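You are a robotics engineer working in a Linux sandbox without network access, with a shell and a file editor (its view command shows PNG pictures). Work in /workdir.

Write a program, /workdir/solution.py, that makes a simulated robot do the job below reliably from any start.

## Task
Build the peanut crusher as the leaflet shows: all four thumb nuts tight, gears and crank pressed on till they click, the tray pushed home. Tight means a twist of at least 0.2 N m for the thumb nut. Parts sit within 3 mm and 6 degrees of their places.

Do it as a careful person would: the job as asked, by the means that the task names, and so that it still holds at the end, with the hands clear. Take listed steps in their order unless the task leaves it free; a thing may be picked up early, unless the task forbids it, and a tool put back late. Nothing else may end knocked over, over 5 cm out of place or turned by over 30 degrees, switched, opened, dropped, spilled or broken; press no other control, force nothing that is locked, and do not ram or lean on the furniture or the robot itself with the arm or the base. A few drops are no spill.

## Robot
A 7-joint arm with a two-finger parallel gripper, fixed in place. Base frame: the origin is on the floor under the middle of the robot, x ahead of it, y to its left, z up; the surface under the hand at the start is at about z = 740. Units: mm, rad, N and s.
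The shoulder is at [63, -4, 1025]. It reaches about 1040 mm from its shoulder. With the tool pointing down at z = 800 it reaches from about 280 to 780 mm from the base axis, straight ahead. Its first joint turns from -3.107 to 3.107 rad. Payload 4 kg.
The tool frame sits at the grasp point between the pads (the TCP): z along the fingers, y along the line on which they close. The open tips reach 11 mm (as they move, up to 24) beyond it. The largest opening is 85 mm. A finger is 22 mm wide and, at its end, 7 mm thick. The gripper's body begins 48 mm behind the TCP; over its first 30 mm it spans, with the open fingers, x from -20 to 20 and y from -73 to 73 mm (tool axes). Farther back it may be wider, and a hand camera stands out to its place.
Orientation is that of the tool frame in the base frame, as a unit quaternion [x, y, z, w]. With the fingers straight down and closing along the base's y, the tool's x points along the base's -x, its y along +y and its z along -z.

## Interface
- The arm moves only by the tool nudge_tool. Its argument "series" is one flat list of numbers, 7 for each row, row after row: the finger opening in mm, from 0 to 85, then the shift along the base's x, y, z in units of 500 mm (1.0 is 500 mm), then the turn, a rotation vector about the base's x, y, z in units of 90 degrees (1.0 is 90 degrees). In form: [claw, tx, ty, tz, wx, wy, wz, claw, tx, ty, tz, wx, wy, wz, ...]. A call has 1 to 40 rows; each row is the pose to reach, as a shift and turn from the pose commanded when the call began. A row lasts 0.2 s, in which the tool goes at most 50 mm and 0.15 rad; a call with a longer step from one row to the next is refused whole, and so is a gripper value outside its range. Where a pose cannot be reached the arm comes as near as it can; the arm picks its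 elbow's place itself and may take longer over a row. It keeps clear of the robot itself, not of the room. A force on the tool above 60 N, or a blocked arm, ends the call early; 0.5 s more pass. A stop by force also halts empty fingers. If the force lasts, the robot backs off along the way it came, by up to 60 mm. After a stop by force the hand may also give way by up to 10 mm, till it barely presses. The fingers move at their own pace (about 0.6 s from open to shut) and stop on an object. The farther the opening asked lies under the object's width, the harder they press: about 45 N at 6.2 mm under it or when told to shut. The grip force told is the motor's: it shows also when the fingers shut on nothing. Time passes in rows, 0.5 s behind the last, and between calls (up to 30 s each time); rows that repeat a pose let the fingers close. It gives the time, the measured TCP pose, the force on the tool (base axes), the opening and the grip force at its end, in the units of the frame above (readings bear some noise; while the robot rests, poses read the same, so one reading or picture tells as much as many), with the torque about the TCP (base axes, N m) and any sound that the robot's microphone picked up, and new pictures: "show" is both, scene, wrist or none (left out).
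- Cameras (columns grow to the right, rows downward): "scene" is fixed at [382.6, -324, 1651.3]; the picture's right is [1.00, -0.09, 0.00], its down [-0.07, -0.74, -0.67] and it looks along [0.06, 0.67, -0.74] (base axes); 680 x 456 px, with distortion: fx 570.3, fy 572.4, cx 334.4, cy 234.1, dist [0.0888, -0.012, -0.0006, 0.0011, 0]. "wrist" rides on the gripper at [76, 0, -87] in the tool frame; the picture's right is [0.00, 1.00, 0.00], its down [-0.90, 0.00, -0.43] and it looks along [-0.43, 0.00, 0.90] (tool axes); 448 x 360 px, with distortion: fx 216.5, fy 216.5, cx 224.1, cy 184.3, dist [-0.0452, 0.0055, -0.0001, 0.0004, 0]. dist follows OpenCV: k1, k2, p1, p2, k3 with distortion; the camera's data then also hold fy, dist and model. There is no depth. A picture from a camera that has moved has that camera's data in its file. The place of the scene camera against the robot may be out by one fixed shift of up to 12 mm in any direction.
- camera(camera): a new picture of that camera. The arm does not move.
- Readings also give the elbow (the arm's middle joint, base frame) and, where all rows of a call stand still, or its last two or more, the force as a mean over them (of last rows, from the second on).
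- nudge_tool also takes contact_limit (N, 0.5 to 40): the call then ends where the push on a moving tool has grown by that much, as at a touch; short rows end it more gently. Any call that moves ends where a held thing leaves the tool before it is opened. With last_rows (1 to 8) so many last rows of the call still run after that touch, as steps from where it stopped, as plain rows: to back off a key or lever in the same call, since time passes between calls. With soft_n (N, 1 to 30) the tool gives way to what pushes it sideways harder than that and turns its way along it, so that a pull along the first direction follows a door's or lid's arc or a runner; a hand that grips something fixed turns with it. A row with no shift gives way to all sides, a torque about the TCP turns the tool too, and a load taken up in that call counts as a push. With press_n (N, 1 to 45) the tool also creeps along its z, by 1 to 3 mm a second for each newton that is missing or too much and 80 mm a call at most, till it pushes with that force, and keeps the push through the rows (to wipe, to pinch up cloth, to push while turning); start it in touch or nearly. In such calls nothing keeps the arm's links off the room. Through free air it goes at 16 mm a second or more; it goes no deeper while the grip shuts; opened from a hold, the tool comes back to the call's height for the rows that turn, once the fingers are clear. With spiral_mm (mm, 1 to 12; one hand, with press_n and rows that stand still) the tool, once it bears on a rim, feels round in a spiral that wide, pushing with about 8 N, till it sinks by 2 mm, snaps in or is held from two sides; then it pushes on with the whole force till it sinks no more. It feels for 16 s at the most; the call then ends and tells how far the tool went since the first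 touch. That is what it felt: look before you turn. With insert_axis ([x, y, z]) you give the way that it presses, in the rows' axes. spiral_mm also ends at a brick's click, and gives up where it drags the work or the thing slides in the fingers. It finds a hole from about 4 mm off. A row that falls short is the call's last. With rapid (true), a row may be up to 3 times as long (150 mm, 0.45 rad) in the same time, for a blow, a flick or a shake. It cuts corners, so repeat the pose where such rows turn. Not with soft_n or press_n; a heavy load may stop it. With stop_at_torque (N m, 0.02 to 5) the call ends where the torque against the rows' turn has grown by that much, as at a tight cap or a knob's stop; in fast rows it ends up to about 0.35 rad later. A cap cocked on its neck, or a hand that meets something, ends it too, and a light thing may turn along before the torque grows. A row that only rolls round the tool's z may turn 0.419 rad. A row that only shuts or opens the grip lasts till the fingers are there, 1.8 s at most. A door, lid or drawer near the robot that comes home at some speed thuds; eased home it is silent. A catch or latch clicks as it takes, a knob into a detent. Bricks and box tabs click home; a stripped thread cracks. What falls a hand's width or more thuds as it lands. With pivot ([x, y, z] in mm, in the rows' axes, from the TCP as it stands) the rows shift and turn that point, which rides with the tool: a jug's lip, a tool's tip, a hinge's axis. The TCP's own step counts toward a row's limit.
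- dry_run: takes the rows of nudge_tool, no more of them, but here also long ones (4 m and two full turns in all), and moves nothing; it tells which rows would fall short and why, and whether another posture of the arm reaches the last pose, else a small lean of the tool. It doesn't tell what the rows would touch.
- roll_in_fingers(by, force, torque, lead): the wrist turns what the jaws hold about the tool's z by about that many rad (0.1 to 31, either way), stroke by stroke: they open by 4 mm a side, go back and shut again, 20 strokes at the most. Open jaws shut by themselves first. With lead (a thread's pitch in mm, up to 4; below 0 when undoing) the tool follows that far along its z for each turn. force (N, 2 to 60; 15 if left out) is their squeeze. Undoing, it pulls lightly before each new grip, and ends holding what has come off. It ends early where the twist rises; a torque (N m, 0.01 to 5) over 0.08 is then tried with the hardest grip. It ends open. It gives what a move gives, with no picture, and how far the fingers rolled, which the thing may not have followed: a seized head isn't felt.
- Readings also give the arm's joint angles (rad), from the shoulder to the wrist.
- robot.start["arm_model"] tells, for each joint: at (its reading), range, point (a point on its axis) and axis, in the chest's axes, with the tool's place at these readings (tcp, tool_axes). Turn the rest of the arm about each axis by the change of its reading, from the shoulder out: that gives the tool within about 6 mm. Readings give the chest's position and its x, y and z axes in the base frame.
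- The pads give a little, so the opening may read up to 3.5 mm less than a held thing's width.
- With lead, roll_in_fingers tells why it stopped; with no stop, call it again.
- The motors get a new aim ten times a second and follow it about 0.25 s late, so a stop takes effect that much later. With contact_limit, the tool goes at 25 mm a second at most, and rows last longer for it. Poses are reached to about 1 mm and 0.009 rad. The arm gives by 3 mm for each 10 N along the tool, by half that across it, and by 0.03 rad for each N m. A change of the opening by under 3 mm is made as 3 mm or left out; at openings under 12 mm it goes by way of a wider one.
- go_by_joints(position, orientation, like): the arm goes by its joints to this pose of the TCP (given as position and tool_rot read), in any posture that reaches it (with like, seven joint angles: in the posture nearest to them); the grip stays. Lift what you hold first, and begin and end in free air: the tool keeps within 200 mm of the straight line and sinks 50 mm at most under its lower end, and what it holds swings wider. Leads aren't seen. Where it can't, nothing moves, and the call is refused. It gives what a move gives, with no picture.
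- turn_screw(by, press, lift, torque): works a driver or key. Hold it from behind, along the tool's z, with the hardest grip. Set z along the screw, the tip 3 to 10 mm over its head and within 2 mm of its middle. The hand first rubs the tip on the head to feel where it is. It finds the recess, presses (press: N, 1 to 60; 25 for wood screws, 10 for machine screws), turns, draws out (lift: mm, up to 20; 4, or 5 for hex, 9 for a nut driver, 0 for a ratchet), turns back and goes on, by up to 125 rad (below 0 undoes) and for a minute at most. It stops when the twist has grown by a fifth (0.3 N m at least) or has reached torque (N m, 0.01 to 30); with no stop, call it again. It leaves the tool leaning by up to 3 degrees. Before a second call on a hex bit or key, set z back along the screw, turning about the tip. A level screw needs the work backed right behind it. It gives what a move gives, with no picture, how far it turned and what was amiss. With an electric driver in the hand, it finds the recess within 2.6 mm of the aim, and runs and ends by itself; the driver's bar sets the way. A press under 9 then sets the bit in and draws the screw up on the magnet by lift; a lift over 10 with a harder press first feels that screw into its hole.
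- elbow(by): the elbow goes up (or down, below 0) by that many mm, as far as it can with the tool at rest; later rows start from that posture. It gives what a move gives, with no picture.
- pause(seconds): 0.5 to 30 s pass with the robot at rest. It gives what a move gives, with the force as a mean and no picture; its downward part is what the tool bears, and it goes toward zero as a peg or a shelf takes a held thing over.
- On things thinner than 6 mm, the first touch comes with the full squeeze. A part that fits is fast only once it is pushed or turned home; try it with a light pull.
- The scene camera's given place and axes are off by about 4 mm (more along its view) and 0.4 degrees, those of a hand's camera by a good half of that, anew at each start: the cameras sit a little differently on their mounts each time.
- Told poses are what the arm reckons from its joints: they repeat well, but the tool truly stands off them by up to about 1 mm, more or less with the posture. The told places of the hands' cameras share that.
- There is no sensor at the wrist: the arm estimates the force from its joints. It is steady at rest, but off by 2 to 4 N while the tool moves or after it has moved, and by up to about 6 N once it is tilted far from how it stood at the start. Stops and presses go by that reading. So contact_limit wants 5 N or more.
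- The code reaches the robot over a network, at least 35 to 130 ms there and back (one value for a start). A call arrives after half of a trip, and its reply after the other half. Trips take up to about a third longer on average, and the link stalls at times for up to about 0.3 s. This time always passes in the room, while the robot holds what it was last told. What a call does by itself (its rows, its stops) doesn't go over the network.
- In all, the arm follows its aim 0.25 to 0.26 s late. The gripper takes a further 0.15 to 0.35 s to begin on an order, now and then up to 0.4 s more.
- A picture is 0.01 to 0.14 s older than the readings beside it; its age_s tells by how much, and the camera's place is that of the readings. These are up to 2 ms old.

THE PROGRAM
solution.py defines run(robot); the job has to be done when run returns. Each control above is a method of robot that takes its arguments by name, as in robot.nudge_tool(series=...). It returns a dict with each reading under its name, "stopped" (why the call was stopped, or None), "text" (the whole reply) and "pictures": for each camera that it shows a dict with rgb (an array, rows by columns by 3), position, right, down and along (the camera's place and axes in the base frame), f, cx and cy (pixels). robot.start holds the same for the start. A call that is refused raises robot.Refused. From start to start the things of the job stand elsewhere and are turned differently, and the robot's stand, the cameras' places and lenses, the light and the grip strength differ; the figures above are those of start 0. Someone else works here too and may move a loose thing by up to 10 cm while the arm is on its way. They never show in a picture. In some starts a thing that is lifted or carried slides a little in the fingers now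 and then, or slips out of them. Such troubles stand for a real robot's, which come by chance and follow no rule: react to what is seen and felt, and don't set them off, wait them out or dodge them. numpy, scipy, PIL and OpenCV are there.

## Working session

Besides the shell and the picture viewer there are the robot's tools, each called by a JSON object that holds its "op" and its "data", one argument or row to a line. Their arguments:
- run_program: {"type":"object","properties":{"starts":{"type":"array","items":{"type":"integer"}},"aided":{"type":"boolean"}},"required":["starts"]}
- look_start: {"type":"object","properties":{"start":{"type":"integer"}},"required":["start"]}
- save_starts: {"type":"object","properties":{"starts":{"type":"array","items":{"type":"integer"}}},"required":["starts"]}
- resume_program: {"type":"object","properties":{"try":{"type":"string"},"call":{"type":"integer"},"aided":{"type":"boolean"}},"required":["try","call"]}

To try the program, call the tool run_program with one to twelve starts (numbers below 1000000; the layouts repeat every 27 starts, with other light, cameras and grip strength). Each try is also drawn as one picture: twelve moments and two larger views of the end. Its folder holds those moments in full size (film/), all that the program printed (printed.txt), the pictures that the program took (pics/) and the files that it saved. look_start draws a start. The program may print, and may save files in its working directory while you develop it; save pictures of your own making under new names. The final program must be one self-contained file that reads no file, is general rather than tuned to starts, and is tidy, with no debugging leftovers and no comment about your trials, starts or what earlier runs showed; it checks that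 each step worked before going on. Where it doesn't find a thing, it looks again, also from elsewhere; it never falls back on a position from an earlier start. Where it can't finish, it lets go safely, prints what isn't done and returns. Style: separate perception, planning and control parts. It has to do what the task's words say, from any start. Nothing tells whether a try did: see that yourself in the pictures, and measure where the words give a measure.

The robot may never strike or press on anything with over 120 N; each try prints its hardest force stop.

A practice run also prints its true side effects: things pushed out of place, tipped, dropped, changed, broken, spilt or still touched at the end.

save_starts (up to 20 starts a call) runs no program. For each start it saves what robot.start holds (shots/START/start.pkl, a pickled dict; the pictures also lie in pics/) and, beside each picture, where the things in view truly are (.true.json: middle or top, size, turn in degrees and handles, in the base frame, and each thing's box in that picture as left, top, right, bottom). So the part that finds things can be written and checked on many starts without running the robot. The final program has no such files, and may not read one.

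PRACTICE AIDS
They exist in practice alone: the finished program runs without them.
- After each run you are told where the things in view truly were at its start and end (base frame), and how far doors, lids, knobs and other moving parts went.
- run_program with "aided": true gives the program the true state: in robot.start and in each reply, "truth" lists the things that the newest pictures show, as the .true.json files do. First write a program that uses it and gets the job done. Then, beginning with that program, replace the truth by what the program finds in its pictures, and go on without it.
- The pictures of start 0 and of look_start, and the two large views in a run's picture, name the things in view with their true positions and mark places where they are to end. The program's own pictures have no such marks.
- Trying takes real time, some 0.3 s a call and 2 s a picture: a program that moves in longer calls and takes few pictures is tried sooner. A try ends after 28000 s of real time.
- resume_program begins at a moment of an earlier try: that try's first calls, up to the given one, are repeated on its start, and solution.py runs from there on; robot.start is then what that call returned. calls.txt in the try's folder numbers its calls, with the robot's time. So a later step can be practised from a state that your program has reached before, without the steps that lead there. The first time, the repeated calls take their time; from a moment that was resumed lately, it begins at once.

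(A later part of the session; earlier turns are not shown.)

```bash
cd /workdir && cat src/c_view.py src/d_find.py
```

```text
# ======================================================================================
# Perception
# ======================================================================================

LIKELY, SURE = 0.3, 0.42    # qualities of a match
BLUR = 1.0                  # the size of a pixel from which a gear's teeth blur
EDGE_BINS = 12
STILL = np.zeros((1, 3))
FLAT = (30, 30, 0.3, 0.002, 0.002, 1)    # how freely a thing on the table shifts and turns
LOOSE = (30, 30, 30, 1, 1, 1)
HUES = {'red': (1, 10, 0.35), 'orange': (17, 10, 0.5), 'wood': (22, 10, 0.25), 'brass': (41, 13, 0.25),
        'yellow': (46, 14, 0.4), 'green': (140, 25, 0.25), 'blue': (222, 20, 0.25)}    # hue, leeway, saturation


def camera_pose(picture):
    axes = np.column_stack([picture[name] for name in ('right', 'down', 'along')])
    return rigid(Rotation.from_matrix(axes).as_matrix(), picture['position'])


class Lens:
    """What is learnt of the wrist camera: the error of its told place, and how it sees grey."""
    mount, grey = SAME, np.ones(3, np.float32)


class View:
    """A picture of the wrist camera, with the hand that shows in it."""

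    def __init__(self, picture, tool, opening, lens):
        self.rgb = np.asarray(picture['rgb'], np.float32)[..., :3]
        self.told, self.lens = camera_pose(picture), lens
        self.hand = Thing(hand_shape(round(opening)), tool)
        self.focus = np.array([picture['f'], picture.get('fy', picture['f'])], float)
        self.middle = np.array([picture['cx'], picture['cy']], float)
        self.bend = np.array(picture.get('dist', np.zeros(5)), float)
        self.size = np.array(self.rgb.shape[1::-1])

    @property
    def pose(self):
        return self.told @ self.lens.mount

    @property
    def eye(self):
        return self.pose[:3, 3]

    def project(self, points):
        """Pixels of points; those behind the camera or far aside fall outside the picture."""
        pose = self.pose
        local = (points - pose[:3, 3]) @ pose[:3, :3]
        depth = np.maximum(local[..., 2], 1e-3)
        x, y = np.clip(local[..., 0] / depth, -1.7, 1.7), np.clip(local[..., 1] / depth, -1.7, 1.7)
        k1, k2, p1, p2, k3 = self.bend
        r = x * x + y * y
        scale = 1 + r * (k1 + r * (k2 + r * k3))
        bent = (x * scale + 2 * p1 * x * y + p2 * (r + 2 * x * x),
                y * scale + 2 * p2 * x * y + p1 * (r + 2 * y * y))
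        return np.stack(bent, axis=-1) * self.focus + self.middle

    def project_shifted(self, points, offsets):
        """Pixels of the points for each of many small shifts."""
        pixels = self.project(points)
        return pixels + np.tensordot(offsets, [self.project(points + axis) - pixels for axis in (X, Y, Z)], 1)

    def inside(self, pixels, border=3):
        return ((pixels > border) & (pixels < self.size - 1 - border)).all(axis=-1)

    def shows(self, points, screens=()):
        """Which points are in the picture and not behind the hand or one of the screens."""
        shown = self.inside(self.project(points))
        for thing in [*screens, self.hand]:
            local = inv(thing.pose)
            shown[shown] = ~thing.shape.hides(apply(local, points[shown]), apply(local, self.eye))
        return shown

    def scale(self, point):
        """The size of a pixel at a point."""
        return norm(point - self.eye) / self.focus[0]

    def cells(self, pixels):
        """The rows and columns of pixels."""
        cells = np.clip(np.round(pixels).astype(int), 0, self.size - 1)
        return cells[..., 1], cells[..., 0]

    @cached_property
    def colours(self):
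        """For each colour's name, how well each pixel has it (0 to 1)."""
        def above(value, low, high):
            return np.clip((value - low) / (high - low), 0, 1)

        balanced = (cv2.GaussianBlur(self.rgb, (0, 0), 0.6) + 4) / self.lens.grey
        hue, saturation, value = cv2.split(cv2.cvtColor(balanced, cv2.COLOR_RGB2HSV))
        masks = {name: above(-abs((hue - middle + 180) % 360 - 180), -leeway - 2, -leeway + 2)
                 * above(saturation, least - 0.07, least + 0.07) for name, (middle, leeway, least) in HUES.items()}
        shrink = np.clip((self.eye[2] - TABLE) / self.focus[0] / 5, 0.12, 1)
        small = cv2.resize(np.clip(value * 0.7, 0, 255).astype(np.uint8), None, fx=shrink, fy=shrink,
                           interpolation=cv2.INTER_AREA)
        shade = value * 0.7 / np.maximum(cv2.resize(cv2.medianBlur(small, 21), tuple(self.size)), 1)
        plain = above(-saturation, -0.4, -0.25)
        return dict(masks, black=plain * above(-shade, -0.92, -0.75), white=plain * above(shade, 1.15, 1.4))

    @cached_property
    def slopes(self):
        """The gradient of the colour channel that changes most at each pixel."""
        smooth = cv2.GaussianBlur(self.rgb, (0, 0), 0.7)
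        dx, dy = (cv2.Sobel(smooth, cv2.CV_32F, *order) / 8 for order in ((1, 0), (0, 1)))
        best = (dx ** 2 + dy ** 2).argmax(axis=2)[..., None]
        return tuple(np.take_along_axis(d, best, axis=2)[..., 0] for d in (dx, dy))

    @cached_property
    def grain(self):
        return max(float(np.percentile(np.hypot(*self.slopes), 35)), 0.4)

    @cached_property
    def edge_nearness(self):
        """For each direction, how near each pixel is to an edge that runs that way (0 to 1)."""
        dx, dy = self.slopes
        gain = 10 / self.grain
        edges = cv2.Canny((dx * gain).astype(np.int16), (dy * gain).astype(np.int16), 22, 40,
                          L2gradient=True) > 0
        angle, maps = np.arctan2(dy, dx), []
        for k in range(EDGE_BINS):
            fitting = edges & (abs(wrap(2 * (angle - k * np.pi / EDGE_BINS))) < 44 * DEG)
            away = cv2.distanceTransform((~fitting).astype(np.uint8), cv2.DIST_L2, 3)
            maps.append(np.exp(-0.5 * (np.minimum(away, 9) / 1.2) ** 2))
        return np.array(maps)

    def edges_of(self, shape, pose, screens):
        """The shape's edges that show: points, pixels, normals in the picture, and weights."""
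        shape = shape.afar if self.scale(pose[:3, 3]) > BLUR else shape
        points, along = shape.outline(apply(inv(pose), self.eye))
        points, along = apply(pose, points), along @ pose[:3, :3].T
        shown = self.shows(points, screens)
        points, along = points[shown], along[shown]
        pixels = self.project(points)
        run = (self.project(points + along * 0.1) - pixels) * 10 * shape.step
        return points, pixels, unit(run[:, ::-1] * (-1, 1)), np.minimum(norm(run, axis=1), 3)

    def nearness(self, pixels, normals):
        bins = np.round(np.arctan2(normals[:, 1], normals[:, 0]) * EDGE_BINS / np.pi).astype(int)
        return self.edge_nearness[(bins % EDGE_BINS, *self.cells(pixels))]

    def edge_offsets(self, pixels, normals, reach):
        """How far along each normal the most likely edge lies, and how strong it is."""
        steps = np.arange(-reach - 1, reach + 1.01, 0.25)
        line = pixels[:, None] + steps[:, None] * normals[:, None]
        aside = (normals[:, ::-1] * (-1, 1))[:, None]
        profile = sum(cv2.remap(self.rgb, (line + k * aside).astype(np.float32), None, cv2.INTER_CUBIC)
                      for k in (-1, 0, 1)) / 3
        rise = norm(profile[:, 4:] - profile[:, :-4], axis=2)
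        before, here, after, steps = rise[:, :-2], rise[:, 1:-1], rise[:, 2:], steps[3:-3]
        peaks = np.where((here >= before) & (here > after), here, 0)
        best = np.arange(len(pixels)), (peaks * np.exp(-0.5 * (steps / (0.6 * reach)) ** 2)).argmax(axis=1)
        bend = np.minimum(before[best] - 2 * here[best] + after[best], -1e-6)
        return steps[best[1]] + np.clip((before[best] - after[best]) / bend, -2, 2) / 8, peaks[best]

    def pulls(self, shape, pose, screens, reach, axes):
        """Normal equations for the small motion, in the given axes, that lays the shape on its edges."""
        points, pixels, normals, weights = self.edges_of(shape, pose, screens)
        if len(points) < 5:
            return np.zeros((6, 6)), np.zeros(6)
        offsets, strength = self.edge_offsets(pixels, normals, reach)
        weights = weights / max(weights.sum(), 120) * 600
        weights *= np.clip(strength / (5 * self.grain) - 0.6, 0, 1) / (1 + (offsets / (0.3 * reach)) ** 2) ** 2
        rates = np.column_stack([((self.project(points + 0.1 * axis) - pixels) * normals).sum(axis=1) * 10
                                 for axis in axes[:3, :3].T])
        rows = np.hstack([rates, np.cross(apply(inv(axes), points), rates)])
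        return rows.T @ (rows * weights[:, None]), rows.T @ (weights * offsets)


def motion(step):
    return shift(step[:3]) @ turn(step[3:])


def fit(views, shape, pose, screens=(), spread=FLAT, axes=SAME, reaches=(3, 2.5, 2, 1.5, 1.5)):
    """The pose near the given one that fits the pictures' edges; spread is how far it may be off."""
    stiffness, total = np.diag(1 / np.square(spread)), np.zeros(6)
    for reach in reaches:
        here = rigid(axes[:3, :3], apply(pose, shape.centre))
        matrices, vectors = zip(*[view.pulls(shape, pose, screens, reach, here) for view in views])
        step = np.linalg.solve(sum(matrices) + stiffness, sum(vectors) - stiffness @ total)
        pose, total = here @ motion(step) @ inv(here) @ pose, total + step
    return pose


def edge_match(views, shape, pose, screens, offsets=STILL):
    """The share of the shape's outline that lies on edges, for each shift of the pose."""
    found, length = np.zeros(len(offsets)), 6 + 0.6 * shape.radius
    for view in views:
        points, _, normals, weights = view.edges_of(shape, pose, screens)
        every = 1 + len(points) * len(offsets) // 100000
        pixels = view.project_shifted(points[::every], offsets)
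        found += view.nearness(pixels, normals[::every]) @ weights[::every] * every
        length += weights[::every].sum() * every
    return found / length


def colour_match(views, shape, pose, screens, offsets=STILL):
    """The share of the shape's coloured surface that shows in its colour; each colour counts alike."""
    points, colours = shape.skin
    shares = []
    for colour in sorted(set(colours) - {''}):
        patch, found, count = points[colours == colour], np.ones(len(offsets)), 3
        patch = patch[::1 + len(patch) // min(600, 100000 // len(offsets))]
        for view in views:
            front = apply(pose, patch[~shape.hides(patch, apply(inv(pose), view.eye))])
            pixels = view.project_shifted(front[view.shows(front, screens)], offsets)
            found, count = found + view.colours[colour][view.cells(pixels)].sum(axis=1), count + pixels.shape[1]
        shares.append(found / count)
    return np.mean(shares, axis=0) if shares else np.ones(len(offsets))


def matches(views, shape, pose, screens, offsets):
    """How well the pictures bear out the shape (0 to 1), for each shift of the pose."""
    colour = colour_match(views, shape, pose, screens, offsets)
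    return edge_match(views, shape, pose, screens, offsets) * np.minimum(colour / 0.7, 1)


def match(views, shape, pose, screens):
    return matches(views, shape, pose, screens, STILL)[0]


def best_first(found):
    return sorted(found, key=lambda pair: -pair[0])


def best_views(views, point, screens, count):
    """The views that show a place best: unhidden, and from near."""
    around = point + grid(24, 12)
    ranked = best_first((view.shows(around, screens).mean() ** 2 / view.scale(point), view) for view in views)
    return [view for worth, view in ranked[:count] if worth > 0.3 * ranked[0][0] > 0]


def attitudes(shape, up, step):
    """The different ways in which the shape can lie with this direction up."""
    period = next(angle for angle in (step, np.pi, 2 * np.pi)
                  if shape.distance(apply(turn(up * angle, shape.centre), shape.corners)).max() < 0.5)
    return [turn(Z * yaw) @ align(up, Z) for yaw in np.arange(0, period - 0.01, step)]


def likelier(views, shape, pose, rival, screens):
    """Of two poses the better, with its match. Where both match alike, the edges that differ decide."""
    def distinct(pose, rival):
        found, length = 0, 5
        for view in views:
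            points, pixels, normals, weights = view.edges_of(shape, pose, screens)
            weights = weights * (abs(shape.distance(apply(inv(rival), points))) > 2)
            found, length = found + view.nearness(pixels, normals) @ weights, length + weights.sum()
        return found / length

    qualities = [match(views, shape, either, screens) for either in (pose, rival)]
    lead = qualities[1] - qualities[0] - 0.02
    if abs(lead) < 0.1 and not near(pose, rival, 4, 0.5):
        lead = distinct(rival, pose) - max(distinct(pose, rival) + 0.02, LIKELY)
    return (qualities[1], rival) if lead > 0 else (qualities[0], pose)


def right_way_round(views, shape, pose, screens):
    return likelier(views, shape, pose, fit(views, shape, turn(Z * np.pi, pose[:3, 3]) @ pose, screens), screens)


def locate(views, shape, spot, leeway, screens, ups=(Z,), floors=(TABLE,), spread=FLAT):
    """How well the shape fits at best, lying within leeway of the spot, and its pose there."""
    spot = np.array([*spot[:2], max(floors) + 10])
    views = best_views(views, spot, screens, 3)
    if not views:
        return 0, SAME
    pixel = views[0].scale(spot)
    offsets = np.vstack([grid(leeway, max(1.5 * pixel, leeway / 22)) + (floor - TABLE) * Z for floor in floors])

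    def lying(up):
        guesses = []
        for turned in attitudes(shape, up, np.clip(4 * pixel / shape.radius, 4 * DEG, 15 * DEG)):
            pose = resting(shape, turned, spot)
            scores = matches(views[:2], shape, pose, screens, offsets)
            guesses.append((scores.max(), shift(offsets[scores.argmax()]) @ pose))
        poses = [fit(views, shape, pose, screens, spread) for _, pose in best_first(guesses)[:6]]
        return right_way_round(views, shape, max(poses, key=lambda pose: match(views, shape, pose, screens)), screens)

    def evidence(found):
        return (found[0] - LIKELY) * sum(view.edges_of(shape, found[1], screens)[3].sum() for view in views)

    return max(map(lying, ups), key=lambda found: evidence(found) if found[0] > LIKELY else found[0] - 1)


def slants(kind):
    """The directions that may point up when a part leans on something."""
    angle, found = np.clip(12 / kind.shape.radius, 12 * DEG, 35 * DEG), []
    for up, spin in product(kind.ups, spins(Z, 8)):
        slant = (align(Z, up) @ spin @ turn(X * angle))[:3, 2]
        if not any(twin[:3, :3] @ slant @ other > np.cos(0.8 * angle) for twin in kind.twins for other in found):
            found.append(slant)
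    return found


def locate_fallen(views, bench, kind, spot):
    """Like locate, for a part that may lie any way up, or lean on something near it."""
    found = locate(views, kind.shape, spot, 16, bench.things, kind.ups, bench.floors(spot))
    if found[0] < 0.68 and any(thing.shape.boxes(apply(inv(thing.pose), spot), kind.shape.radius + 10)
                               for thing in bench.things):
        quality, pose = locate(views, kind.shape, spot, 16, bench.things, slants(kind), bench.floors(spot), LOOSE)
        found = best_first([found, (quality - 0.06, pose)])[0]
    return found


class PlanView:
    """Pictures laid out on a level plane, to search the whole table."""
    CELL = 4.0

    def __init__(self, views, centre, half_size, height, screens=()):
        line = np.arange(-half_size, half_size, self.CELL)
        self.points = np.stack(np.broadcast_arrays(centre[0] + line, centre[1] + line[:, None], height), axis=-1)
        self.sights = []
        for view in views:
            shown = view.shows(self.points.reshape(-1, 3), screens).reshape(len(line), -1)
            self.sights.append((view, shown, view.project(self.points[shown])))

    def mean(self, measure):
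        """The mean over the views of measure(view, points, pixels)."""
        total, count = np.zeros((2, *self.points.shape[:2]), np.float32)
        for view, shown, pixels in self.sights:
            total[shown] += measure(view, self.points[shown], pixels)
            count += shown
        return total / (count + 0.3)

    def peaks(self, values, apart, count):
        size = 2 * int(apart / self.CELL) + 1
        tops = np.argwhere((values >= cv2.dilate(values, np.ones((size, size)))) & (values > 0.12 * values.max()))
        return [tuple(top) for top in tops[np.argsort(-values[tuple(tops.T)])[:count]]]

    def mask(self, colour):
        return self.mean(lambda view, _, pixels: view.colours[colour][view.cells(pixels)])

    def patches(self, colour, size, count):
        """The middles of the patches of a colour that are about this wide."""
        mask = self.mask(colour)
        inner, outer = (cv2.GaussianBlur(mask, (0, 0), share * size / self.CELL) for share in (0.3, 0.7))
        return [self.points[top] for top in self.peaks(inner - outer, size / 2, count)]

    def outlines(self, corners, count, weight=1):
        """The poses at which a level line through these corners lies on edges."""
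        def nearness(way):
            def measure(view, points, pixels):
                return view.nearness(pixels, (view.project(points + way) - pixels)[:, ::-1] * (-1, 1))
            return self.mean(measure)

        edges = [weight * nearness(spin[:3, 0]) for spin in spins(Z, 2 * EDGE_BINS)[:EDGE_BINS]]
        radius, turns, sums = int(norm(corners, axis=1).max() / self.CELL) + 2, spins(Z, 144)[:72], []
        for spin in turns:
            ends, total = apply(spin, corners), 0
            for a, b in zip(ends, ends[1:]):
                stroke = np.zeros((2 * radius + 1,) * 2, np.float32)
                cv2.line(stroke, *(np.round(end[:2] / self.CELL + radius).astype(int) for end in (a, b)), 1.0)
                edge = edges[round(heading(b - a) * EDGE_BINS / np.pi) % EDGE_BINS]
                total = total + cv2.filter2D(edge, -1, stroke / stroke.sum(), borderType=cv2.BORDER_CONSTANT)
            sums.append(total)
        best = np.argmax(sums, axis=0)
        return [shift(self.points[top] * (1, 1, 0)) @ turns[best[top]]
                for top in self.peaks(np.max(sums, axis=0), 12, count)]


def learn_grey(views, centre):
    """Takes the table round the centre as grey."""
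    points = centre + grid(300, 10)
    colours = np.vstack([view.rgb[view.cells(view.project(points[view.shows(points)]))] for view in views]) + 4
    views[0].lens.grey = np.median(colours / colours.mean(axis=1, keepdims=True), axis=0).astype(np.float32)


def learn_mount(views, frame):
    """Corrects the camera's place on the hand, and the frame's pose, so that all views agree; tells if they do."""
    lens, total = views[0].lens, np.zeros(12)
    poses = [locate([view], frame.shape, frame.centre, 22, ())[1] for view in views]
    poses = [fit([view], frame.shape, pose, (), (30, 30, 6, 0.01, 0.01, 1)) for view, pose in zip(views, poses)]
    rates = np.vstack([np.hstack([np.eye(3, 2), -view.pose[:3, :3]]) for view in views])
    start = np.linalg.lstsq(rates, np.concatenate([pose[:3, 3] - TABLE * Z for pose in poses]), rcond=None)[0]
    frame.pose, lens.mount = level(rigid(poses[0][:3, :3], (*start[:2], 0))), lens.mount @ shift(start[2:])
    stiffness = np.diag(1 / np.square((30, 30, 0.5, 0.002, 0.002, 1, 5, 5, 5, 0.01, 0.01, 0.01)))
    for reach in (5, 4, 4, 3, 3, 3, 2, 2, 2, 2, 1.5, 1.5, 1.5, 1.5):
        matrix, vector = stiffness.copy(), -stiffness @ total
        for view in views:
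            seen = inv(view.pose) @ frame.pose
            link = np.hstack([np.kron(np.eye(2), seen[:3, :3]), -np.eye(6)])
            link[:3, 3:6] = np.cross(seen[:3, 3], seen[:3, :3].T).T
            a, b = view.pulls(frame.shape, frame.pose, (), reach, view.pose)
            matrix, vector = matrix + link.T @ a @ link, vector + link.T @ b
        step = np.linalg.solve(matrix, vector)
        frame.pose, lens.mount, total = frame.pose @ motion(step[:6]), lens.mount @ motion(step[6:]), total + step
    return min(match([view], frame.shape, frame.pose, ()) for view in views) > SURE


def find_leaflet(views, bench):
    """The leaflet's stand, by its lower edge."""
    plan, found = PlanView(views, bench.centre, 650, TABLE + 2, bench.things), []
    for line in plan.outlines([(-208, 0, 0), (208, 0, 0)], 20, maximum_filter(plan.mask('white'), 7)):
        pose = max((shift(TABLE * Z) @ line @ spin for spin in HALF_TURNS), key=lambda pose: pose[:3, 1] @ pose[:3, 3])
        slides = np.outer(np.arange(-60, 61, 3), pose[:3, 0])
        pose = shift(slides[edge_match(views, LEAFLET, pose, bench.things, slides).argmax()]) @ pose
        pose = fit(views, LEAFLET, pose, bench.things, reaches=(8, 6, 4, 3, 2))
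        found.append((match(views, LEAFLET, pose, bench.things), pose))
    return [Thing(LEAFLET, pose) for quality, pose in best_first(found)[:1] if quality > LIKELY]


def likely_spots(views, bench, kind, plan):
    """Places where the pictures hint at a part of this kind."""
    if kind is HOPPER:
        rim = [(s * 61, t * 47, 0) for s, t in ((1, 1), (1, -1), (-1, -1), (-1, 1), (1, 1))]
        plan = PlanView(views, bench.centre, 650, TABLE + 81, bench.things)
        return [pose[:3, 3] for pose in plan.outlines(rim, 4)]
    if kind is SILVER:
        return [apply(black.pose, (8, side * 71, 0)) for black in bench.of_kind(BLACK) for side in SIDES]
    points, colours = kind.shape.skin
    sizes = np.sort(np.ptp(points[colours == kind.colour], axis=0))
    spots = plan.patches(kind.colour, np.sqrt(sizes[1] * sizes[2]), 5 * len(kind.seats) + 4)
    alike = [thing for thing in bench.things if thing.shape is ROLLER_REST and kind is CRANK]
    return [spot for spot in spots if not any(thing.shape.boxes(apply(inv(thing.pose), spot), 20) for thing in alike)]


def has_bore(views, part):
    """Whether the white gear, where it lies flat, is dark in its middle, as other bright round things are not."""
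    def brightness(view, points):
        return np.median(view.rgb[view.cells(view.project(points))])

    top = part.centre + 6 * Z
    return part.kind is not WHITE or abs(part.pose[2, 2]) < 0.97 or any(
        brightness(view, top + grid(3, 1.5)) < 0.75 * brightness(view, ring(top, Z, 10, 16)[0])
        for view in best_views(views, top, (), 2))


def find_parts(views, bench, kind, count, last_seen=None):
    """Up to count more parts of a kind. One that was last seen somewhere may lie any way up."""
    shape, lost = kind.shape, last_seen is not None
    spots = likely_spots(views, bench, kind, PlanView(views, bench.centre, 650, TABLE + 12, bench.things))
    if lost:
        spots += [] if kind.colour else list(last_seen + grid(140, 70))
        spots = [spot for spot in spots if within(bench.top - (0, 0, 200), spot)]
    found = [locate(views, shape, spot, 8 + 0.5 * shape.radius, bench.things, kind.ups if lost else kind.ups[:1],
                    bench.floors(spot) if lost else [ON_REST if kind in ROLLERS else TABLE]) for spot in spots]
    parts = []
    for quality, pose in best_first(found):
        part = Thing(shape, pose, kind)
        inside = [other.shape.distance(points) < 0 if lost else other.shape.boxes(points, 0)
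                  for other in bench.things + parts for points in [apply(inv(other.pose), part.skin)]]
        real = quality > (0.2 if lost else SURE if kind.colour else LIKELY)
        if real and all(mask.mean() < 0.25 for mask in inside) and (lost or has_bore(views, part)):
            parts.append(part)
    return parts[:count]


def take_stock(views, bench):
    """Puts on the bench whatever the views show that it lacks; tells whether nothing is missing then."""
    if not any(thing.shape is LEAFLET for thing in bench.things):
        bench.things += find_leaflet(views, bench)
    for kind in (TRAY, BLACK, SILVER, HOPPER, BAR, BLUE, CRANK, WHITE, BLOCK, NUT):
        missing = len(kind.seats) - len(bench.of_kind(kind))
        found = find_parts(views, bench, kind, missing) if missing else []
        bench.things += found
        if kind is SILVER and found:
            black = bench.of_kind(BLACK)[0].pose
            bench.things.append(Thing(ROLLER_REST, shift((found[0].pose - black)[:3, 3] / 2 - 25 * Z) @ black))
    return all(len(bench.of_kind(kind)) == len(kind.seats) for kind in STEPS)


def sight(views, thing, screens):
    """The pose of a part that lies near its place, most likely the same way up as before; or None."""
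    shape, floors = thing.shape, [thing.skin[:, 2].min()]
    kept = fit(views, shape, thing.pose, screens, reaches=(6, 5, 4, 3, 2, 2, 1.5, 1.5))
    rival = locate(views, shape, thing.centre, 25, screens, [thing.pose[2, :3]], floors)[1]
    quality, pose = likelier(views, shape, right_way_round(views, shape, kept, screens)[1], rival, screens)
    if quality < 0.55:
        tipped = locate(views, shape, thing.centre, 25, screens, thing.kind.ups, floors)
        quality, pose = tipped if tipped[0] > max(quality + 0.12, 0.5) else (quality, pose)
    return pose if quality > LIKELY else None


def track_frame(view, bench, screens):
    """The frame's pose if it stands near where it stood, or None; a view that barely shows it changes nothing."""
    shape, offsets, kept = bench.crusher, grid(24, 2), level(bench.frame.pose)
    length = view.edges_of(shape, kept, screens)[3].sum()
    if length < 400:
        return bench.frame.pose

    def fitted(pose, doubt=0):
        pose = fit([view], shape, pose, screens, (8, 8, 0.5, 0.002, 0.002, 0.1), reaches=(6, 5, 4, 3, 3, 2, 2, 1.5, 1.5))
        return edge_match([view], shape, pose, screens)[0] - doubt * (not near(pose, kept, 4, 0.04)), pose

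    found = [fitted(kept)]
    if found[0][0] < 0.56:
        for pose in (kept @ turn(Z * yaw * DEG) for yaw in range(-12, 13, 2)):
            offset = offsets[edge_match([view], shape, pose, screens, offsets).argmax()]
            found.append(fitted(shift(offset) @ pose, 120 / length))
    quality, pose = best_first(found)[0]
    return pose if quality > SURE - 40 / length else None


def track_grip(view, shape, grip):
    """The pose of a held part in the tool's axes, or None; it can only slide and turn between the pads."""
    tool, found = view.hand.pose, []
    slides = np.array([(x, 0, z) for x in range(-9, 10) for z in range(-6, 10)], float)
    for angle in np.arange(-20, 21, 4) * DEG:
        pose = tool @ turn(Y * angle, 12 * Z) @ grip
        offsets = slides @ tool[:3, :3].T
        scores = edge_match([view], shape, pose, (), offsets) - 0.008 * norm(slides, axis=1) - 0.3 * abs(angle)
        found.append((scores.max(), shift(offsets[scores.argmax()]) @ pose))
    poses = [fit([view], shape, pose, (), (2, 0.3, 1, 0.01, 0.1, 0.005), tool)
             for pose in [tool @ grip] + [pose for _, pose in best_first(found)[:2]]]
    quality, pose = best_first((edge_match([view], shape, pose, ())[0] + 0.04 * (pose is poses[0]), pose)
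                               for pose in poses)[0]
    return inv(tool) @ pose if quality > LIKELY else None


def nearest_seat(part, frame, seat):
    """The seat, turned as the part is where that is free."""
    seats = [seat @ roll for roll in part.kind.rolls or [SAME]]
    return min(seats, key=lambda seat: norm(turn_between(frame @ seat, part.pose)))


def seat_in_view(view, part, frame, screens):
    """The part's seat, spun about its axle as the view shows it; None if the part does not show there."""
    seats = [part.seat] if part.kind.axle is None else [part.seat @ spin for spin in spins(part.kind.axle, 90)]
    seat = max(seats, key=lambda seat: edge_match([view], part.shape, frame @ seat, screens)[0])
    pose = fit([view], part.shape, frame @ seat, screens, (1.5, 1.5, 1.5, 0.03, 0.03, 0.03))
    seen = edge_match([view], part.shape, pose, screens)[0] > LIKELY and near(pose, frame @ seat, 5, 0.14)
    return seat if seen else None
```

```bash
cd /workdir && cat src/e_plan.py
```

```text
# ======================================================================================
# Planning
# ======================================================================================

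SHOULDER = np.array([60.0, 0.0, 1025.0])
UPPER_ARM, FOREARM, HAND = 421.0, 314.0, 309.5
JOINT_RANGE = np.array([3.05, 2.2, 3.05, 2.53, 3.05, 2.04, 2.85])
SWIVELS = np.arange(-4, 5) * 15 * DEG
HOVER = 70.0     # how far back from its work the tool stops to look
DOWN = -30 * Z   # the last stretch when something is set down
SHUT = 2.0       # the opening of fingers that push


def hinge(axis, angles):
    return Rotation.from_rotvec(np.multiply.outer(angles, axis)).as_matrix()


def tool_pose(joints):
    upper = hinge(Z, joints[0]) @ hinge(Y, joints[1])
    fore = upper @ hinge(Z, -joints[2]) @ hinge(Y, joints[3])
    tool = fore @ hinge(Z, -joints[4]) @ hinge(Y, joints[5]) @ hinge(Z, np.pi - joints[6])
    return rigid(tool, SHOULDER + UPPER_ARM * upper[:, 2] + FOREARM * fore[:, 2] + HAND * tool[:, 2])


def wrist_reach(tool):
    return tool[:3, 3] - HAND * tool[:3, 2] - SHOULDER


def postures(tool):
    """Joint angles that give the pose, for each swivel of the elbow and both ways of the wrist."""
    reach = wrist_reach(tool)
    length, ahead = norm(reach), unit(reach)
    along = (UPPER_ARM ** 2 - FOREARM ** 2 + length ** 2) / (2 * length)
    up = unit(Z - ahead * ahead[2])
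    elbows = along * ahead + np.sqrt(max(UPPER_ARM ** 2 - along ** 2, 0)) * (
        np.outer(np.cos(SWIVELS), up) + np.outer(np.sin(SWIVELS), np.cross(ahead, up)))
    forward = np.sign(elbows[:, :2] @ reach[:2])
    q1, q2 = heading((elbows * forward[:, None]).T), forward * np.arccos(np.clip(elbows[:, 2] / UPPER_ARM, -1, 1))
    upper = hinge(Z, q1) @ hinge(Y, q2)
    fore = np.einsum('nji,nj->in', upper, unit(reach - elbows))
    q3, q4 = -heading(fore), np.arccos(np.clip(fore[2], -1, 1))
    wrist = (upper @ hinge(Z, -q3) @ hinge(Y, q4)).transpose(0, 2, 1) @ tool[:3, :3] * (-1, -1, 1)
    q5, q6, q7 = -heading(wrist[:, :, 2].T), np.arccos(np.clip(wrist[:, 2, 2], -1, 1)), heading(wrist[:, 2].T) + np.pi
    joints = np.column_stack([q1, q2, q3, q4, q5, q6, q7])
    return wrap(np.vstack([joints, joints * (1, 1, 1, 1, 1, -1, 1) + (0, 0, 0, 0, np.pi, 0, np.pi)]))


def nearest_posture(tool, like):
    joints = postures(tool)
    beyond = np.maximum(abs(joints) - JOINT_RANGE - (0, 0, 0, 0, 0, 0, 0.2), 0).sum(axis=1)
    return joints[(norm(joints - like, axis=1) + 30 * beyond).argmin()]


def easiest_posture(tools, like, slack):
    """The postures, all of one sort, in which the arm best reaches these poses, and their cost."""
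    reaches = [norm(wrist_reach(tool)) for tool in tools]
    if min(reaches) < 290 or max(reaches) > 735 - 60 * slack:
        return None, np.inf
    joints = np.array([postures(tool) for tool in tools])
    room = (JOINT_RANGE - abs(joints)).min(axis=(0, 2))
    cost = np.tile(SWIVELS, 2) ** 2 + 2 * np.maximum(0.5 - room, 0) + 0.1 * norm(joints[0] - like, axis=1)
    cost += 0.5 * (joints[0, :, 5] < 0) + max(max(reaches) - 700, 0) / 100
    cost[(room < slack) | (np.ptp(joints, axis=0).max(axis=1) > 1.2)] = np.inf
    return joints[:, cost.argmin()], cost.min()


def within_reach(tool):
    reach = wrist_reach(tool)
    return shift(unit(reach) * min(730 - norm(reach), 0)) @ tool


def above_table(tool, opening):
    hand, wrist = apply(tool, hand_shape(round(opening)).corners), apply(tool, WRIST.corners)
    return hand[:, 2].min() > TABLE + 1 and wrist[:, 2].min() > TABLE + 12


def touched(tool, opening, things, margin):
    """The things that the hand, or the wrist behind it, would come too near to."""
    hits, local = set(), inv(tool)
    for shape, extra in ((hand_shape(round(opening)), 0), (WRIST, 5)):
        middle = apply(tool, shape.centre)
        for thing in things:
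            room = margin + extra * (3 if thing.shape is LEAFLET else 1)
            if norm(thing.centre - middle) < shape.radius + thing.shape.radius + room:
                points = apply(local @ thing.pose, thing.shape.skin[0])
                points = points[shape.boxes(points, room)]
                if len(points) and shape.distance(points).min() < room:
                    hits.add(thing)
    return hits


@dataclass
class Stance:
    """A pose of the tool at its work. It comes or goes with a load from start, and empty from hover."""
    tool: np.ndarray
    hold: Hold
    start: np.ndarray
    hover: np.ndarray
    start_joints: np.ndarray
    hover_joints: np.ndarray
    cost: float
    opening: float = 0
    blockers: set = None


@dataclass
class Move:
    thing: Thing
    pick: Stance
    place: Stance

    @property
    def blockers(self):
        return self.pick.blockers | self.place.blockers

    @property
    def cost(self):
        return self.pick.cost + self.place.cost


class Planner:
    """Finds poses for the hand among the things on the bench."""

    def __init__(self, things, fence, joints, slack=0.08):
        self.things, self.fence, self.joints, self.slack = things, fence, joints, slack

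    def stance(self, options, way_in, shape=None, margin=2.5):
        """The best of the options (a part's pose, a hold, a cost); it may have loose things in its way."""
        stances = []
        for pose, hold, cost in options:
            tool = pose @ hold.tool
            start, hover = shift(-way_in) @ tool, tool @ shift(-HOVER * Z)
            if tool[2, 2] < 0.1 and self.in_room(tool, hold.width) and self.in_room(hover, hold.width):
                joints, effort = easiest_posture([tool, start, hover], self.joints, self.slack)
                if effort < np.inf:
                    stances.append(Stance(tool, hold, start, hover, joints[1], joints[2], cost + effort))
        best = None
        for stance in sorted(stances, key=lambda stance: stance.cost):
            if best and best.cost <= stance.cost:
                break
            if self.clears(stance, shape, margin) and not (best and best.cost <= stance.cost):
                best = stance
        return best

    def in_room(self, tool, opening):
        corners = apply(tool, np.vstack([hand_shape(round(opening)).corners, WRIST.corners]))
        return above_table(tool, opening) and (self.fence is None or within(self.fence, corners).all())

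    def clears(self, stance, shape, margin):
        """Chooses the stance's opening and notes its blockers; false if something fixed is in the way."""
        width = stance.hold.width
        part = [Thing(shape, stance.tool @ inv(stance.hold.tool))] if shape else []
        shut = set().union(*(touched(blend(stance.tool, stance.start, share), width, self.things, margin)
                             for share in (0, 0.5, 1)))
        choices = []
        for extra in (18, 12, 7) if shape else (0,):
            hits = set(shut)
            for back in (0, 15, 40, HOVER):
                if all(thing.loose for thing in hits):
                    tool = stance.tool @ shift(-back * Z)
                    hits |= touched(tool, width + extra, self.things, margin) | touched(tool, width + extra, part, 0.3)
            if all(thing.loose for thing in hits):
                choices.append((-10 * len(hits) - 0.3 * len(choices) - 0.03 * (18 - extra), (width + extra, hits)))
            if not hits:
                break
        if choices:
            worth, (stance.opening, stance.blockers) = best_first(choices)[0]
            stance.cost -= worth
        return bool(choices)

    def without(self, thing):
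        return Planner([other for other in self.things if other is not thing], self.fence, self.joints, self.slack)

    def pick(self, thing, holds, twins):
        options = [(thing.pose @ twin, hold, 0) for twin, hold in product(twins, holds)]
        return self.without(thing).stance(steep_first(options), DOWN, thing.shape)

    def place(self, kind, frame, seat, holds):
        options = [(frame @ seat @ roll @ twin, hold, 0)
                   for roll, twin, hold in product(kind.rolls or [SAME], kind.twins, holds)]
        return self.stance(steep_first(options), frame[:3, :3] @ kind.way_in, kind.shape, 0.7)

    def fitting(self, thing, frame, seat):
        """The best move that takes a part from where it lies to its seat, if there is one."""
        moves = []
        for rank, hold in enumerate(thing.kind.holds):
            pick = self.pick(thing, [hold], thing.kind.twins)
            place = pick and self.without(thing).place(thing.kind, frame, seat, [hold])
            if place:
                moves.append((-pick.cost - place.cost - 0.2 * (rank // 2), Move(thing, pick, place)))
        return best_first(moves)[0][1] if moves else None

    def push(self, thing, frame):
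        """The stance in which the fingertips, on both sides of the shaft, touch a part's outer face."""
        gap = 9 if thing.kind is CRANK else 15
        face = (thing.seat[0, 3] + (16 if thing.kind is CRANK else 6), *thing.seat[1:3, 3])
        hold = Hold(facing(-X, Y, (tip_reach(gap) + 3) * X), gap)
        return self.stance([(frame @ shift(face) @ spin, hold, 0) for spin in spins(X, 24)],
                           -14 * frame[:3, 0], margin=0.7)

    def viewpoint(self, point, distance, mount, side):
        """A stance in which the camera looks at the point, as nearly as it can from the given heading."""
        outward = unit((point - SHOULDER) * (1, 1, 0))
        hold = Hold(inv(mount @ shift(distance * Z)), 85)
        options = []
        for lean, spin in product((0, 15, 30, 45), spins(Z, 12)):
            camera = turn(np.cross(outward, Z) * lean * DEG) @ spin @ turn(X * np.pi) @ rigid(mount[:3, :3])
            options.append((shift(point) @ camera, hold, lean / 20 + 2 * abs(wrap(heading(spin[:, 0]) - side))))
        return self.stance(options, DOWN, margin=20)


def steep_first(options):
    """Adds a cost for the tool's lean."""
    return [(pose, hold, cost + 2 * np.arccos(np.clip(-(pose @ hold.tool)[2, 2], -1, 1))) for pose, hold, cost in options]


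class Ground:
    """The heights of things over a grid of cells."""
    CELL = 5.0

    def __init__(self, centre, points):
        self.corner, self.heights = centre[:2] - 900, np.full((360, 360), TABLE)
        np.maximum.at(self.heights, self.cells(points), points[:, 2])

    def cells(self, points):
        cells = np.clip(((points[..., :2] - self.corner) / self.CELL).astype(int), 0, 359)
        return cells[..., 0], cells[..., 1]


def route(bench, start, joints, goal, goal_joints, opening, load, margin, floor):
    """Poses and postures from start to goal, raised just enough to clear the floor and all things by the margin."""
    first = nearest_posture(start, joints)
    steps = np.linspace(first, goal_joints, int(abs(goal_joints - first).max() / 0.025) + 2)
    poses = [start] + [tool_pose(step) for step in steps[1:-1]] + [goal]
    ground = Ground(bench.centre, np.vstack([bench.centre] + [thing.skin for thing in bench.things]))
    heights = maximum_filter(np.maximum(ground.heights, floor), 2 * int(np.ceil(min(margin, 25) / ground.CELL)) + 1)
    body = np.vstack([hand_shape(round(opening)).skin[0], WRIST.skin[0]] + [thing.skin for thing in load])
    needs = []
    for pose in poses:
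        points = apply(pose, body)
        needs.append(max((heights[ground.cells(points)] - points[:, 2]).max() + margin, 0))
    apart = abs(np.subtract.outer(range(len(poses)), range(len(poses))))
    needs = (np.array(needs) - 14 * np.maximum(apart - 1, 0)).max(axis=1)
    lifts = np.minimum(np.maximum.accumulate(needs), np.maximum.accumulate(needs[::-1])[::-1])
    return [within_reach(shift(lift * Z) @ pose) for lift, pose in zip(lifts, poses)], steps, lifts


def is_gentle(joints, goal_joints):
    """Whether the arm gets from one posture to about the other by just leading the tool."""
    bends = joints[5], goal_joints[5]
    return abs(goal_joints - joints)[[2, 4]].max() < 1.0 and min(bends) > 0.3


def hops(steps, lifts):
    """The few stops of a route between which the joints can turn evenly."""
    stops = [0]
    while stops[-1] < len(steps) - 1:
        at = stops[-1]
        stops.append(max(to for to in range(at + 1, len(steps))
                         if (np.linspace(lifts[at], lifts[to], to - at + 1) > lifts[at:to + 1] - 8).all()
                         and abs(steps[to] - steps[at])[:6].max() < 1.1))
    return stops


def ways_up(thing):
    """Where a part's ups point as it lies, and the number of the one that points most nearly up."""
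    kind = thing.kind
    ups = np.array([[(thing.pose @ twin)[:3, :3] @ up for twin in kind.twins] for up in kind.ups])
    return ups, ups[..., 2].max(axis=1).argmax()


def levelled(thing):
    """The turn of a part when it lies at rest, most nearly as it lies now."""
    ups, rank = ways_up(thing)
    return align(ups[rank, ups[rank, :, 2].argmax()], Z) @ rigid(thing.pose[:3, :3])


def tippings(thing):
    """The turns that would lay a part a better way up; there are none if it can be fitted as it lies."""
    ups, rank = ways_up(thing)
    better = np.unique(ups[:rank * (rank >= thing.kind.good_ups)].reshape(-1, 3).round(4), axis=0)
    return [align(up, Z) @ rigid(thing.pose[:3, :3]) for up in better if up[2] > -0.1]


def loose_picks(thing, turned):
    """Options for lifting a part so that it can be set down turned so; a hand that leans reaches farther."""
    downs = -np.array([thing.pose[2, :3], turned[2, :3]])
    lowest, tips = (thing.shape.corners @ downs.T).max(axis=0), downs[0] @ downs[1] < 0.8
    options, unfinished = [], bool(tippings(Thing(thing.shape, turned, thing.kind)))
    for pinch in thing.kind.pinches:
        slant = abs(downs @ pinch.axis).max()
        if slant < (0.15 if tips else 0.35):
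            off_centre = abs((pinch.centre - thing.shape.centre) @ np.cross(pinch.axis, downs[0]))
            cost = off_centre / 40 + 4 * slant + (10 - pinch.depth) / 4 + 3 * unfinished
            depths = np.minimum(pinch.depth, lowest - downs @ pinch.centre - 2)
            options += [(thing.pose, hold, cost + 2 * np.arccos(np.clip(downs @ hold.tool[:3, 2], -1, 1)).max())
                        for hold in pinch.holds(downs, depths, range(-50, 51, 5 if tips else 10))
                        if above_table(resting(thing.shape, turned, (0, 0)) @ hold.tool, hold.width)]
    return options


def free_places(bench, thing, turned, keep_out):
    """Poses in which the thing, turned so and about z, lies clear of all others, the best first."""
    taken = np.vstack([other.skin for other in bench.others(thing)] + [keep_out])
    ground = Ground(bench.centre, taken + 5 * Z)
    room = distance_transform_edt(ground.heights == TABLE) * ground.CELL
    spots = bench.centre + grid(600, 20)
    radii = norm((spots - SHOULDER)[:, :2], axis=1)
    spots, places = spots[(radii > 340) & (radii < 640)], []
    for spin in spins(Z, 12):
        pose = resting(thing.shape, spin @ turned, (0, 0))
        skin = apply(pose, thing.shape.skin[0])
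        feet = spots[:, None] + skin[::1 + len(skin) // 80] * (1, 1, 0)
        gaps = np.where(within(bench.top, feet).all(axis=1), room[ground.cells(feet)].min(axis=1), 0)
        costs = norm((spots - thing.centre)[:, :2], axis=1) / 150 + np.maximum(45 - gaps, 0) / 12
        costs += norm(turn_between(turned, pose)) / 3
        places += [(-costs[k], shift(spots[k] * (1, 1, 0)) @ pose) for k in np.flatnonzero(gaps > 14)]
    return best_first(places)


def plan_shift(bench, planner, thing, keep_out):
    """A move to a free place from which the part can be taken on; one that lies the wrong way up is tipped."""
    kind, planner = thing.kind, planner.without(thing)
    seat = min(kind.seats, key=lambda seat: bench.at_seat(kind, seat) is not None)
    holds = [hold for hold in kind.holds if planner.place(kind, level(bench.frame.pose), seat, [hold])] or kind.holds

    def goes_on(part):
        options = [option for turned in tippings(part) for option in loose_picks(part, turned)]
        pick = planner.stance(options, DOWN, kind.shape) if options else planner.pick(part, holds, kind.twins)
        return pick and not pick.blockers

    def good_place(hold, turned):
        places = free_places(bench, thing, turned, keep_out)
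        for chosen in (places[:30], places[30:2000:40]):
            options = [(pose, hold, -worth) for worth, pose in chosen]
            while (place := planner.stance(options, DOWN, kind.shape)) and not place.blockers:
                pose = place.tool @ inv(hold.tool)
                if goes_on(Thing(kind.shape, pose, kind)):
                    return place
                options = [option for option in options if not near(option[0], pose, 30, 0.6)]
        return None

    for turns in (tippings(thing), [levelled(thing)]):
        options = {option[1]: (option, turned) for turned in turns for option in loose_picks(thing, turned)}
        for _ in range(12):
            pick = planner.stance([option for option, _ in options.values()], DOWN, kind.shape)
            if not pick:
                break
            if place := good_place(pick.hold, options.pop(pick.hold)[1]):
                return Move(thing, pick, place)
    return None


def plan_nudge(bench, planner, thing):
    """A stance of the shut fingers behind a part; on the way to its start they push it toward open ground."""
    planner, own = planner.without(thing), thing.skin - thing.centre
    low, high = own[:, 2].min(), own[:, 2].max()
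    points = np.vstack([other.skin for other in planner.things]) - thing.centre
    loose = np.concatenate([np.full(len(other.skin), other.loose) for other in planner.things])
    raised = (points[:, 2] > low + 3) & (points[:, 2] < low + 130)
    strokes = []
    for spin, length in product(spins(Z, 24), (25, 50, 90, 140)):
        (ahead, aside, up), size = (points[raised] @ spin[:3, :3]).T, abs(own @ spin[:3, :3]).max(axis=0)
        in_way = (ahead > 0) & (ahead < length + size[0]) & (abs(aside) < size[1] - 3) & (up < high)
        gap = np.hypot(ahead - length, aside).min() - thing.shape.radius
        outside = not within(bench.top, thing.centre + length * spin[:3, 0])
        if loose[raised][in_way].all():
            strokes.append((-length / 100 - max(35 - gap, 0) / 8 - 4 * in_way.any() - 6 * outside, (spin, length)))
    outward, stances = unit((thing.centre - SHOULDER) * (1, 1, 0)), []
    for worth, (spin, length) in best_first(strokes)[:40]:
        options = []
        for lean, roll in product((0, 30 * DEG), spins(Z, 4)):
            tool = turn(np.cross(outward, Z) * lean) @ spin @ roll @ turn(X * np.pi) @ shift(-tip_reach(SHUT) * Z)
            height = low + np.clip(0.3 * (high - low), 3.5, 8) + 11 * np.sin(lean)
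            tools = (shift(thing.centre + height * Z - back * spin[:3, 0]) @ tool for back in range(10, 130, 3))
            tool = next((tool for tool in tools if not any(
                touched(tool @ shift(-back * Z), SHUT, [thing], 2) for back in (0, 20))), None)
            options += [] if tool is None else [(SAME, Hold(tool, SHUT), 3 * lean + abs(roll[1, 1]) / -2 - worth)]
        stances.append(planner.stance(options, -(length + 3) * spin[:3, 0], margin=1.5))
    return min(filter(None, stances), key=lambda stance: stance.cost, default=None)


def workable(planner, frame):
    """Whether every step can be done with the frame in this pose."""
    crusher = [Thing(FRAME.shape, frame, FRAME)] + [Thing(kind.shape, frame @ seat, kind, seat)
                                                   for kind in STEPS for seat in kind.seats]
    for kind in (BLUE, WHITE, SILVER, TRAY, CRANK, NUT, HOPPER, BLOCK, BLACK, BAR):
        for k, thing in enumerate(crusher):
            if thing.kind is kind:
                before = Planner(planner.things + crusher[:k], planner.fence, planner.joints, planner.slack)
                if not before.place(kind, frame, thing.seat, kind.holds):
                    return False
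                if kind in PRESSED and not before.push(thing, frame):
                    return False
    return True


def frame_path(start, goal):
    return [blend(start, goal, share) for share in np.linspace(0, 1, 9)]


def patch(x, y):
    return np.array([(a, b, 0) for a in np.arange(*x, 8.0) for b in np.arange(*y, 8.0)])


def swept(start, goal):
    """Points on the ground that the frame covers on its way."""
    return np.vstack([apply(pose, patch((-88, 89), (-80, 81))) for pose in frame_path(start, goal)])


def lanes(frame):
    """Points on the ground that the hand passes low over, on its way to the gears."""
    return apply(frame, patch((85, 460), (-72, 73)))


def round_about(thing):
    """Points on the ground that the hand needs to take a thing."""
    return thing.centre + grid(thing.shape.radius + 30, 8)


def first_of(things):
    """The thing nearest to the robot."""
    return min(things, key=lambda thing: norm(thing.centre - SHOULDER))


def plan_arrangement(bench, joints, slack):
    """The drag that brings the frame to where all steps can be done; its place is None if it stands so."""
    frame, others = bench.frame, bench.others(bench.frame)
    fixed = [thing for thing in others if not thing.loose]
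    if workable(Planner(fixed, bench.fence, joints, slack), level(frame.pose)):
        return Move(frame, None, None)
    planner = Planner(fixed, bench.fence, joints, slack=0.18)
    feet = [thing.skin[::1 + len(thing.skin) // 250] for thing in others]
    feet = [points[points[:, 2] < TABLE + 135] for points in feet]
    firsts, feet = np.cumsum([0] + [len(points) for points in feet[:-1]]), np.vstack(feet)

    def gaps(pose):
        local = abs(apply(inv(pose), feet)[:, :2]) - (85, 75)
        return np.minimum.reduceat(local.max(axis=1), firsts)

    @lru_cache(None)
    def reachable(radius, yaw):
        return workable(Planner([], None, joints, planner.slack),
                        shift((SHOULDER[0] + radius, 0, TABLE)) @ turn(Z * yaw * DEG))

    stays = np.array([not thing.loose or thing.kind in ROLLERS for thing in others])
    needed = np.minimum(gaps(frame.pose) - 1, 9)
    options = []
    for radius, swing, yaw in product(range(380, 661, 20), range(-30, 31, 3), range(0, 360, 10)):
        about = turn(Z * (heading(frame.centre - SHOULDER) + swing * DEG), SHOULDER)
        pose = about @ shift((SHOULDER[0] + radius, 0, TABLE)) @ turn(Z * yaw * DEG)
        way, angle = norm(pose[:3, 3] - frame.pose[:3, 3]), np.arccos(np.clip(pose[:3, 0] @ frame.pose[:3, 0], -1, 1))
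        if way < 240 and within(bench.top, apply(pose, 0.85 * FRAME.shape.corners[:4])).all():
            hit = np.min([gaps(step) for step in frame_path(frame.pose, pose)[1:]], axis=0) < needed
            if not (hit & stays).any():
                cramped = np.maximum(30 - gaps(pose), 0)[~hit].sum()
                options.append((-way - 100 * angle - 200 * hit.sum() - 3 * cramped, (radius, yaw, pose, hit)))
    grips = [hold for pinch in FRAME.pinches for hold in pinch.holds(-Z, 22)]
    for _, (radius, yaw, pose, hit) in best_first(options):
        if reachable(radius, yaw) and workable(planner, pose):
            drags, twist = [], turn_between(frame.pose, pose)[2]
            for hold in grips:
                pick, place = (planner.stance([(end, hold, 0)], DOWN, frame.shape) for end in (frame.pose, pose))
                if pick and place and abs(place.hover_joints[6] - pick.hover_joints[6] - twist) < 1.5:
                    pick.blockers = {thing for thing, is_hit in zip(others, hit) if is_hit}
                    drags.append((-pick.cost - place.cost, Move(frame, pick, place)))
            if drags:
                return best_first(drags)[0][1]
    return None


def survey_pose(azimuth, reach, mount):
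    """The tool's pose in which the camera overlooks the table in one direction from the robot."""
    camera = facing((0.21, 0, -1), -Y, (reach, 0, 1150))
    return shift(SHOULDER * (1, 1, 0)) @ turn(Z * azimuth) @ camera @ inv(mount)
```

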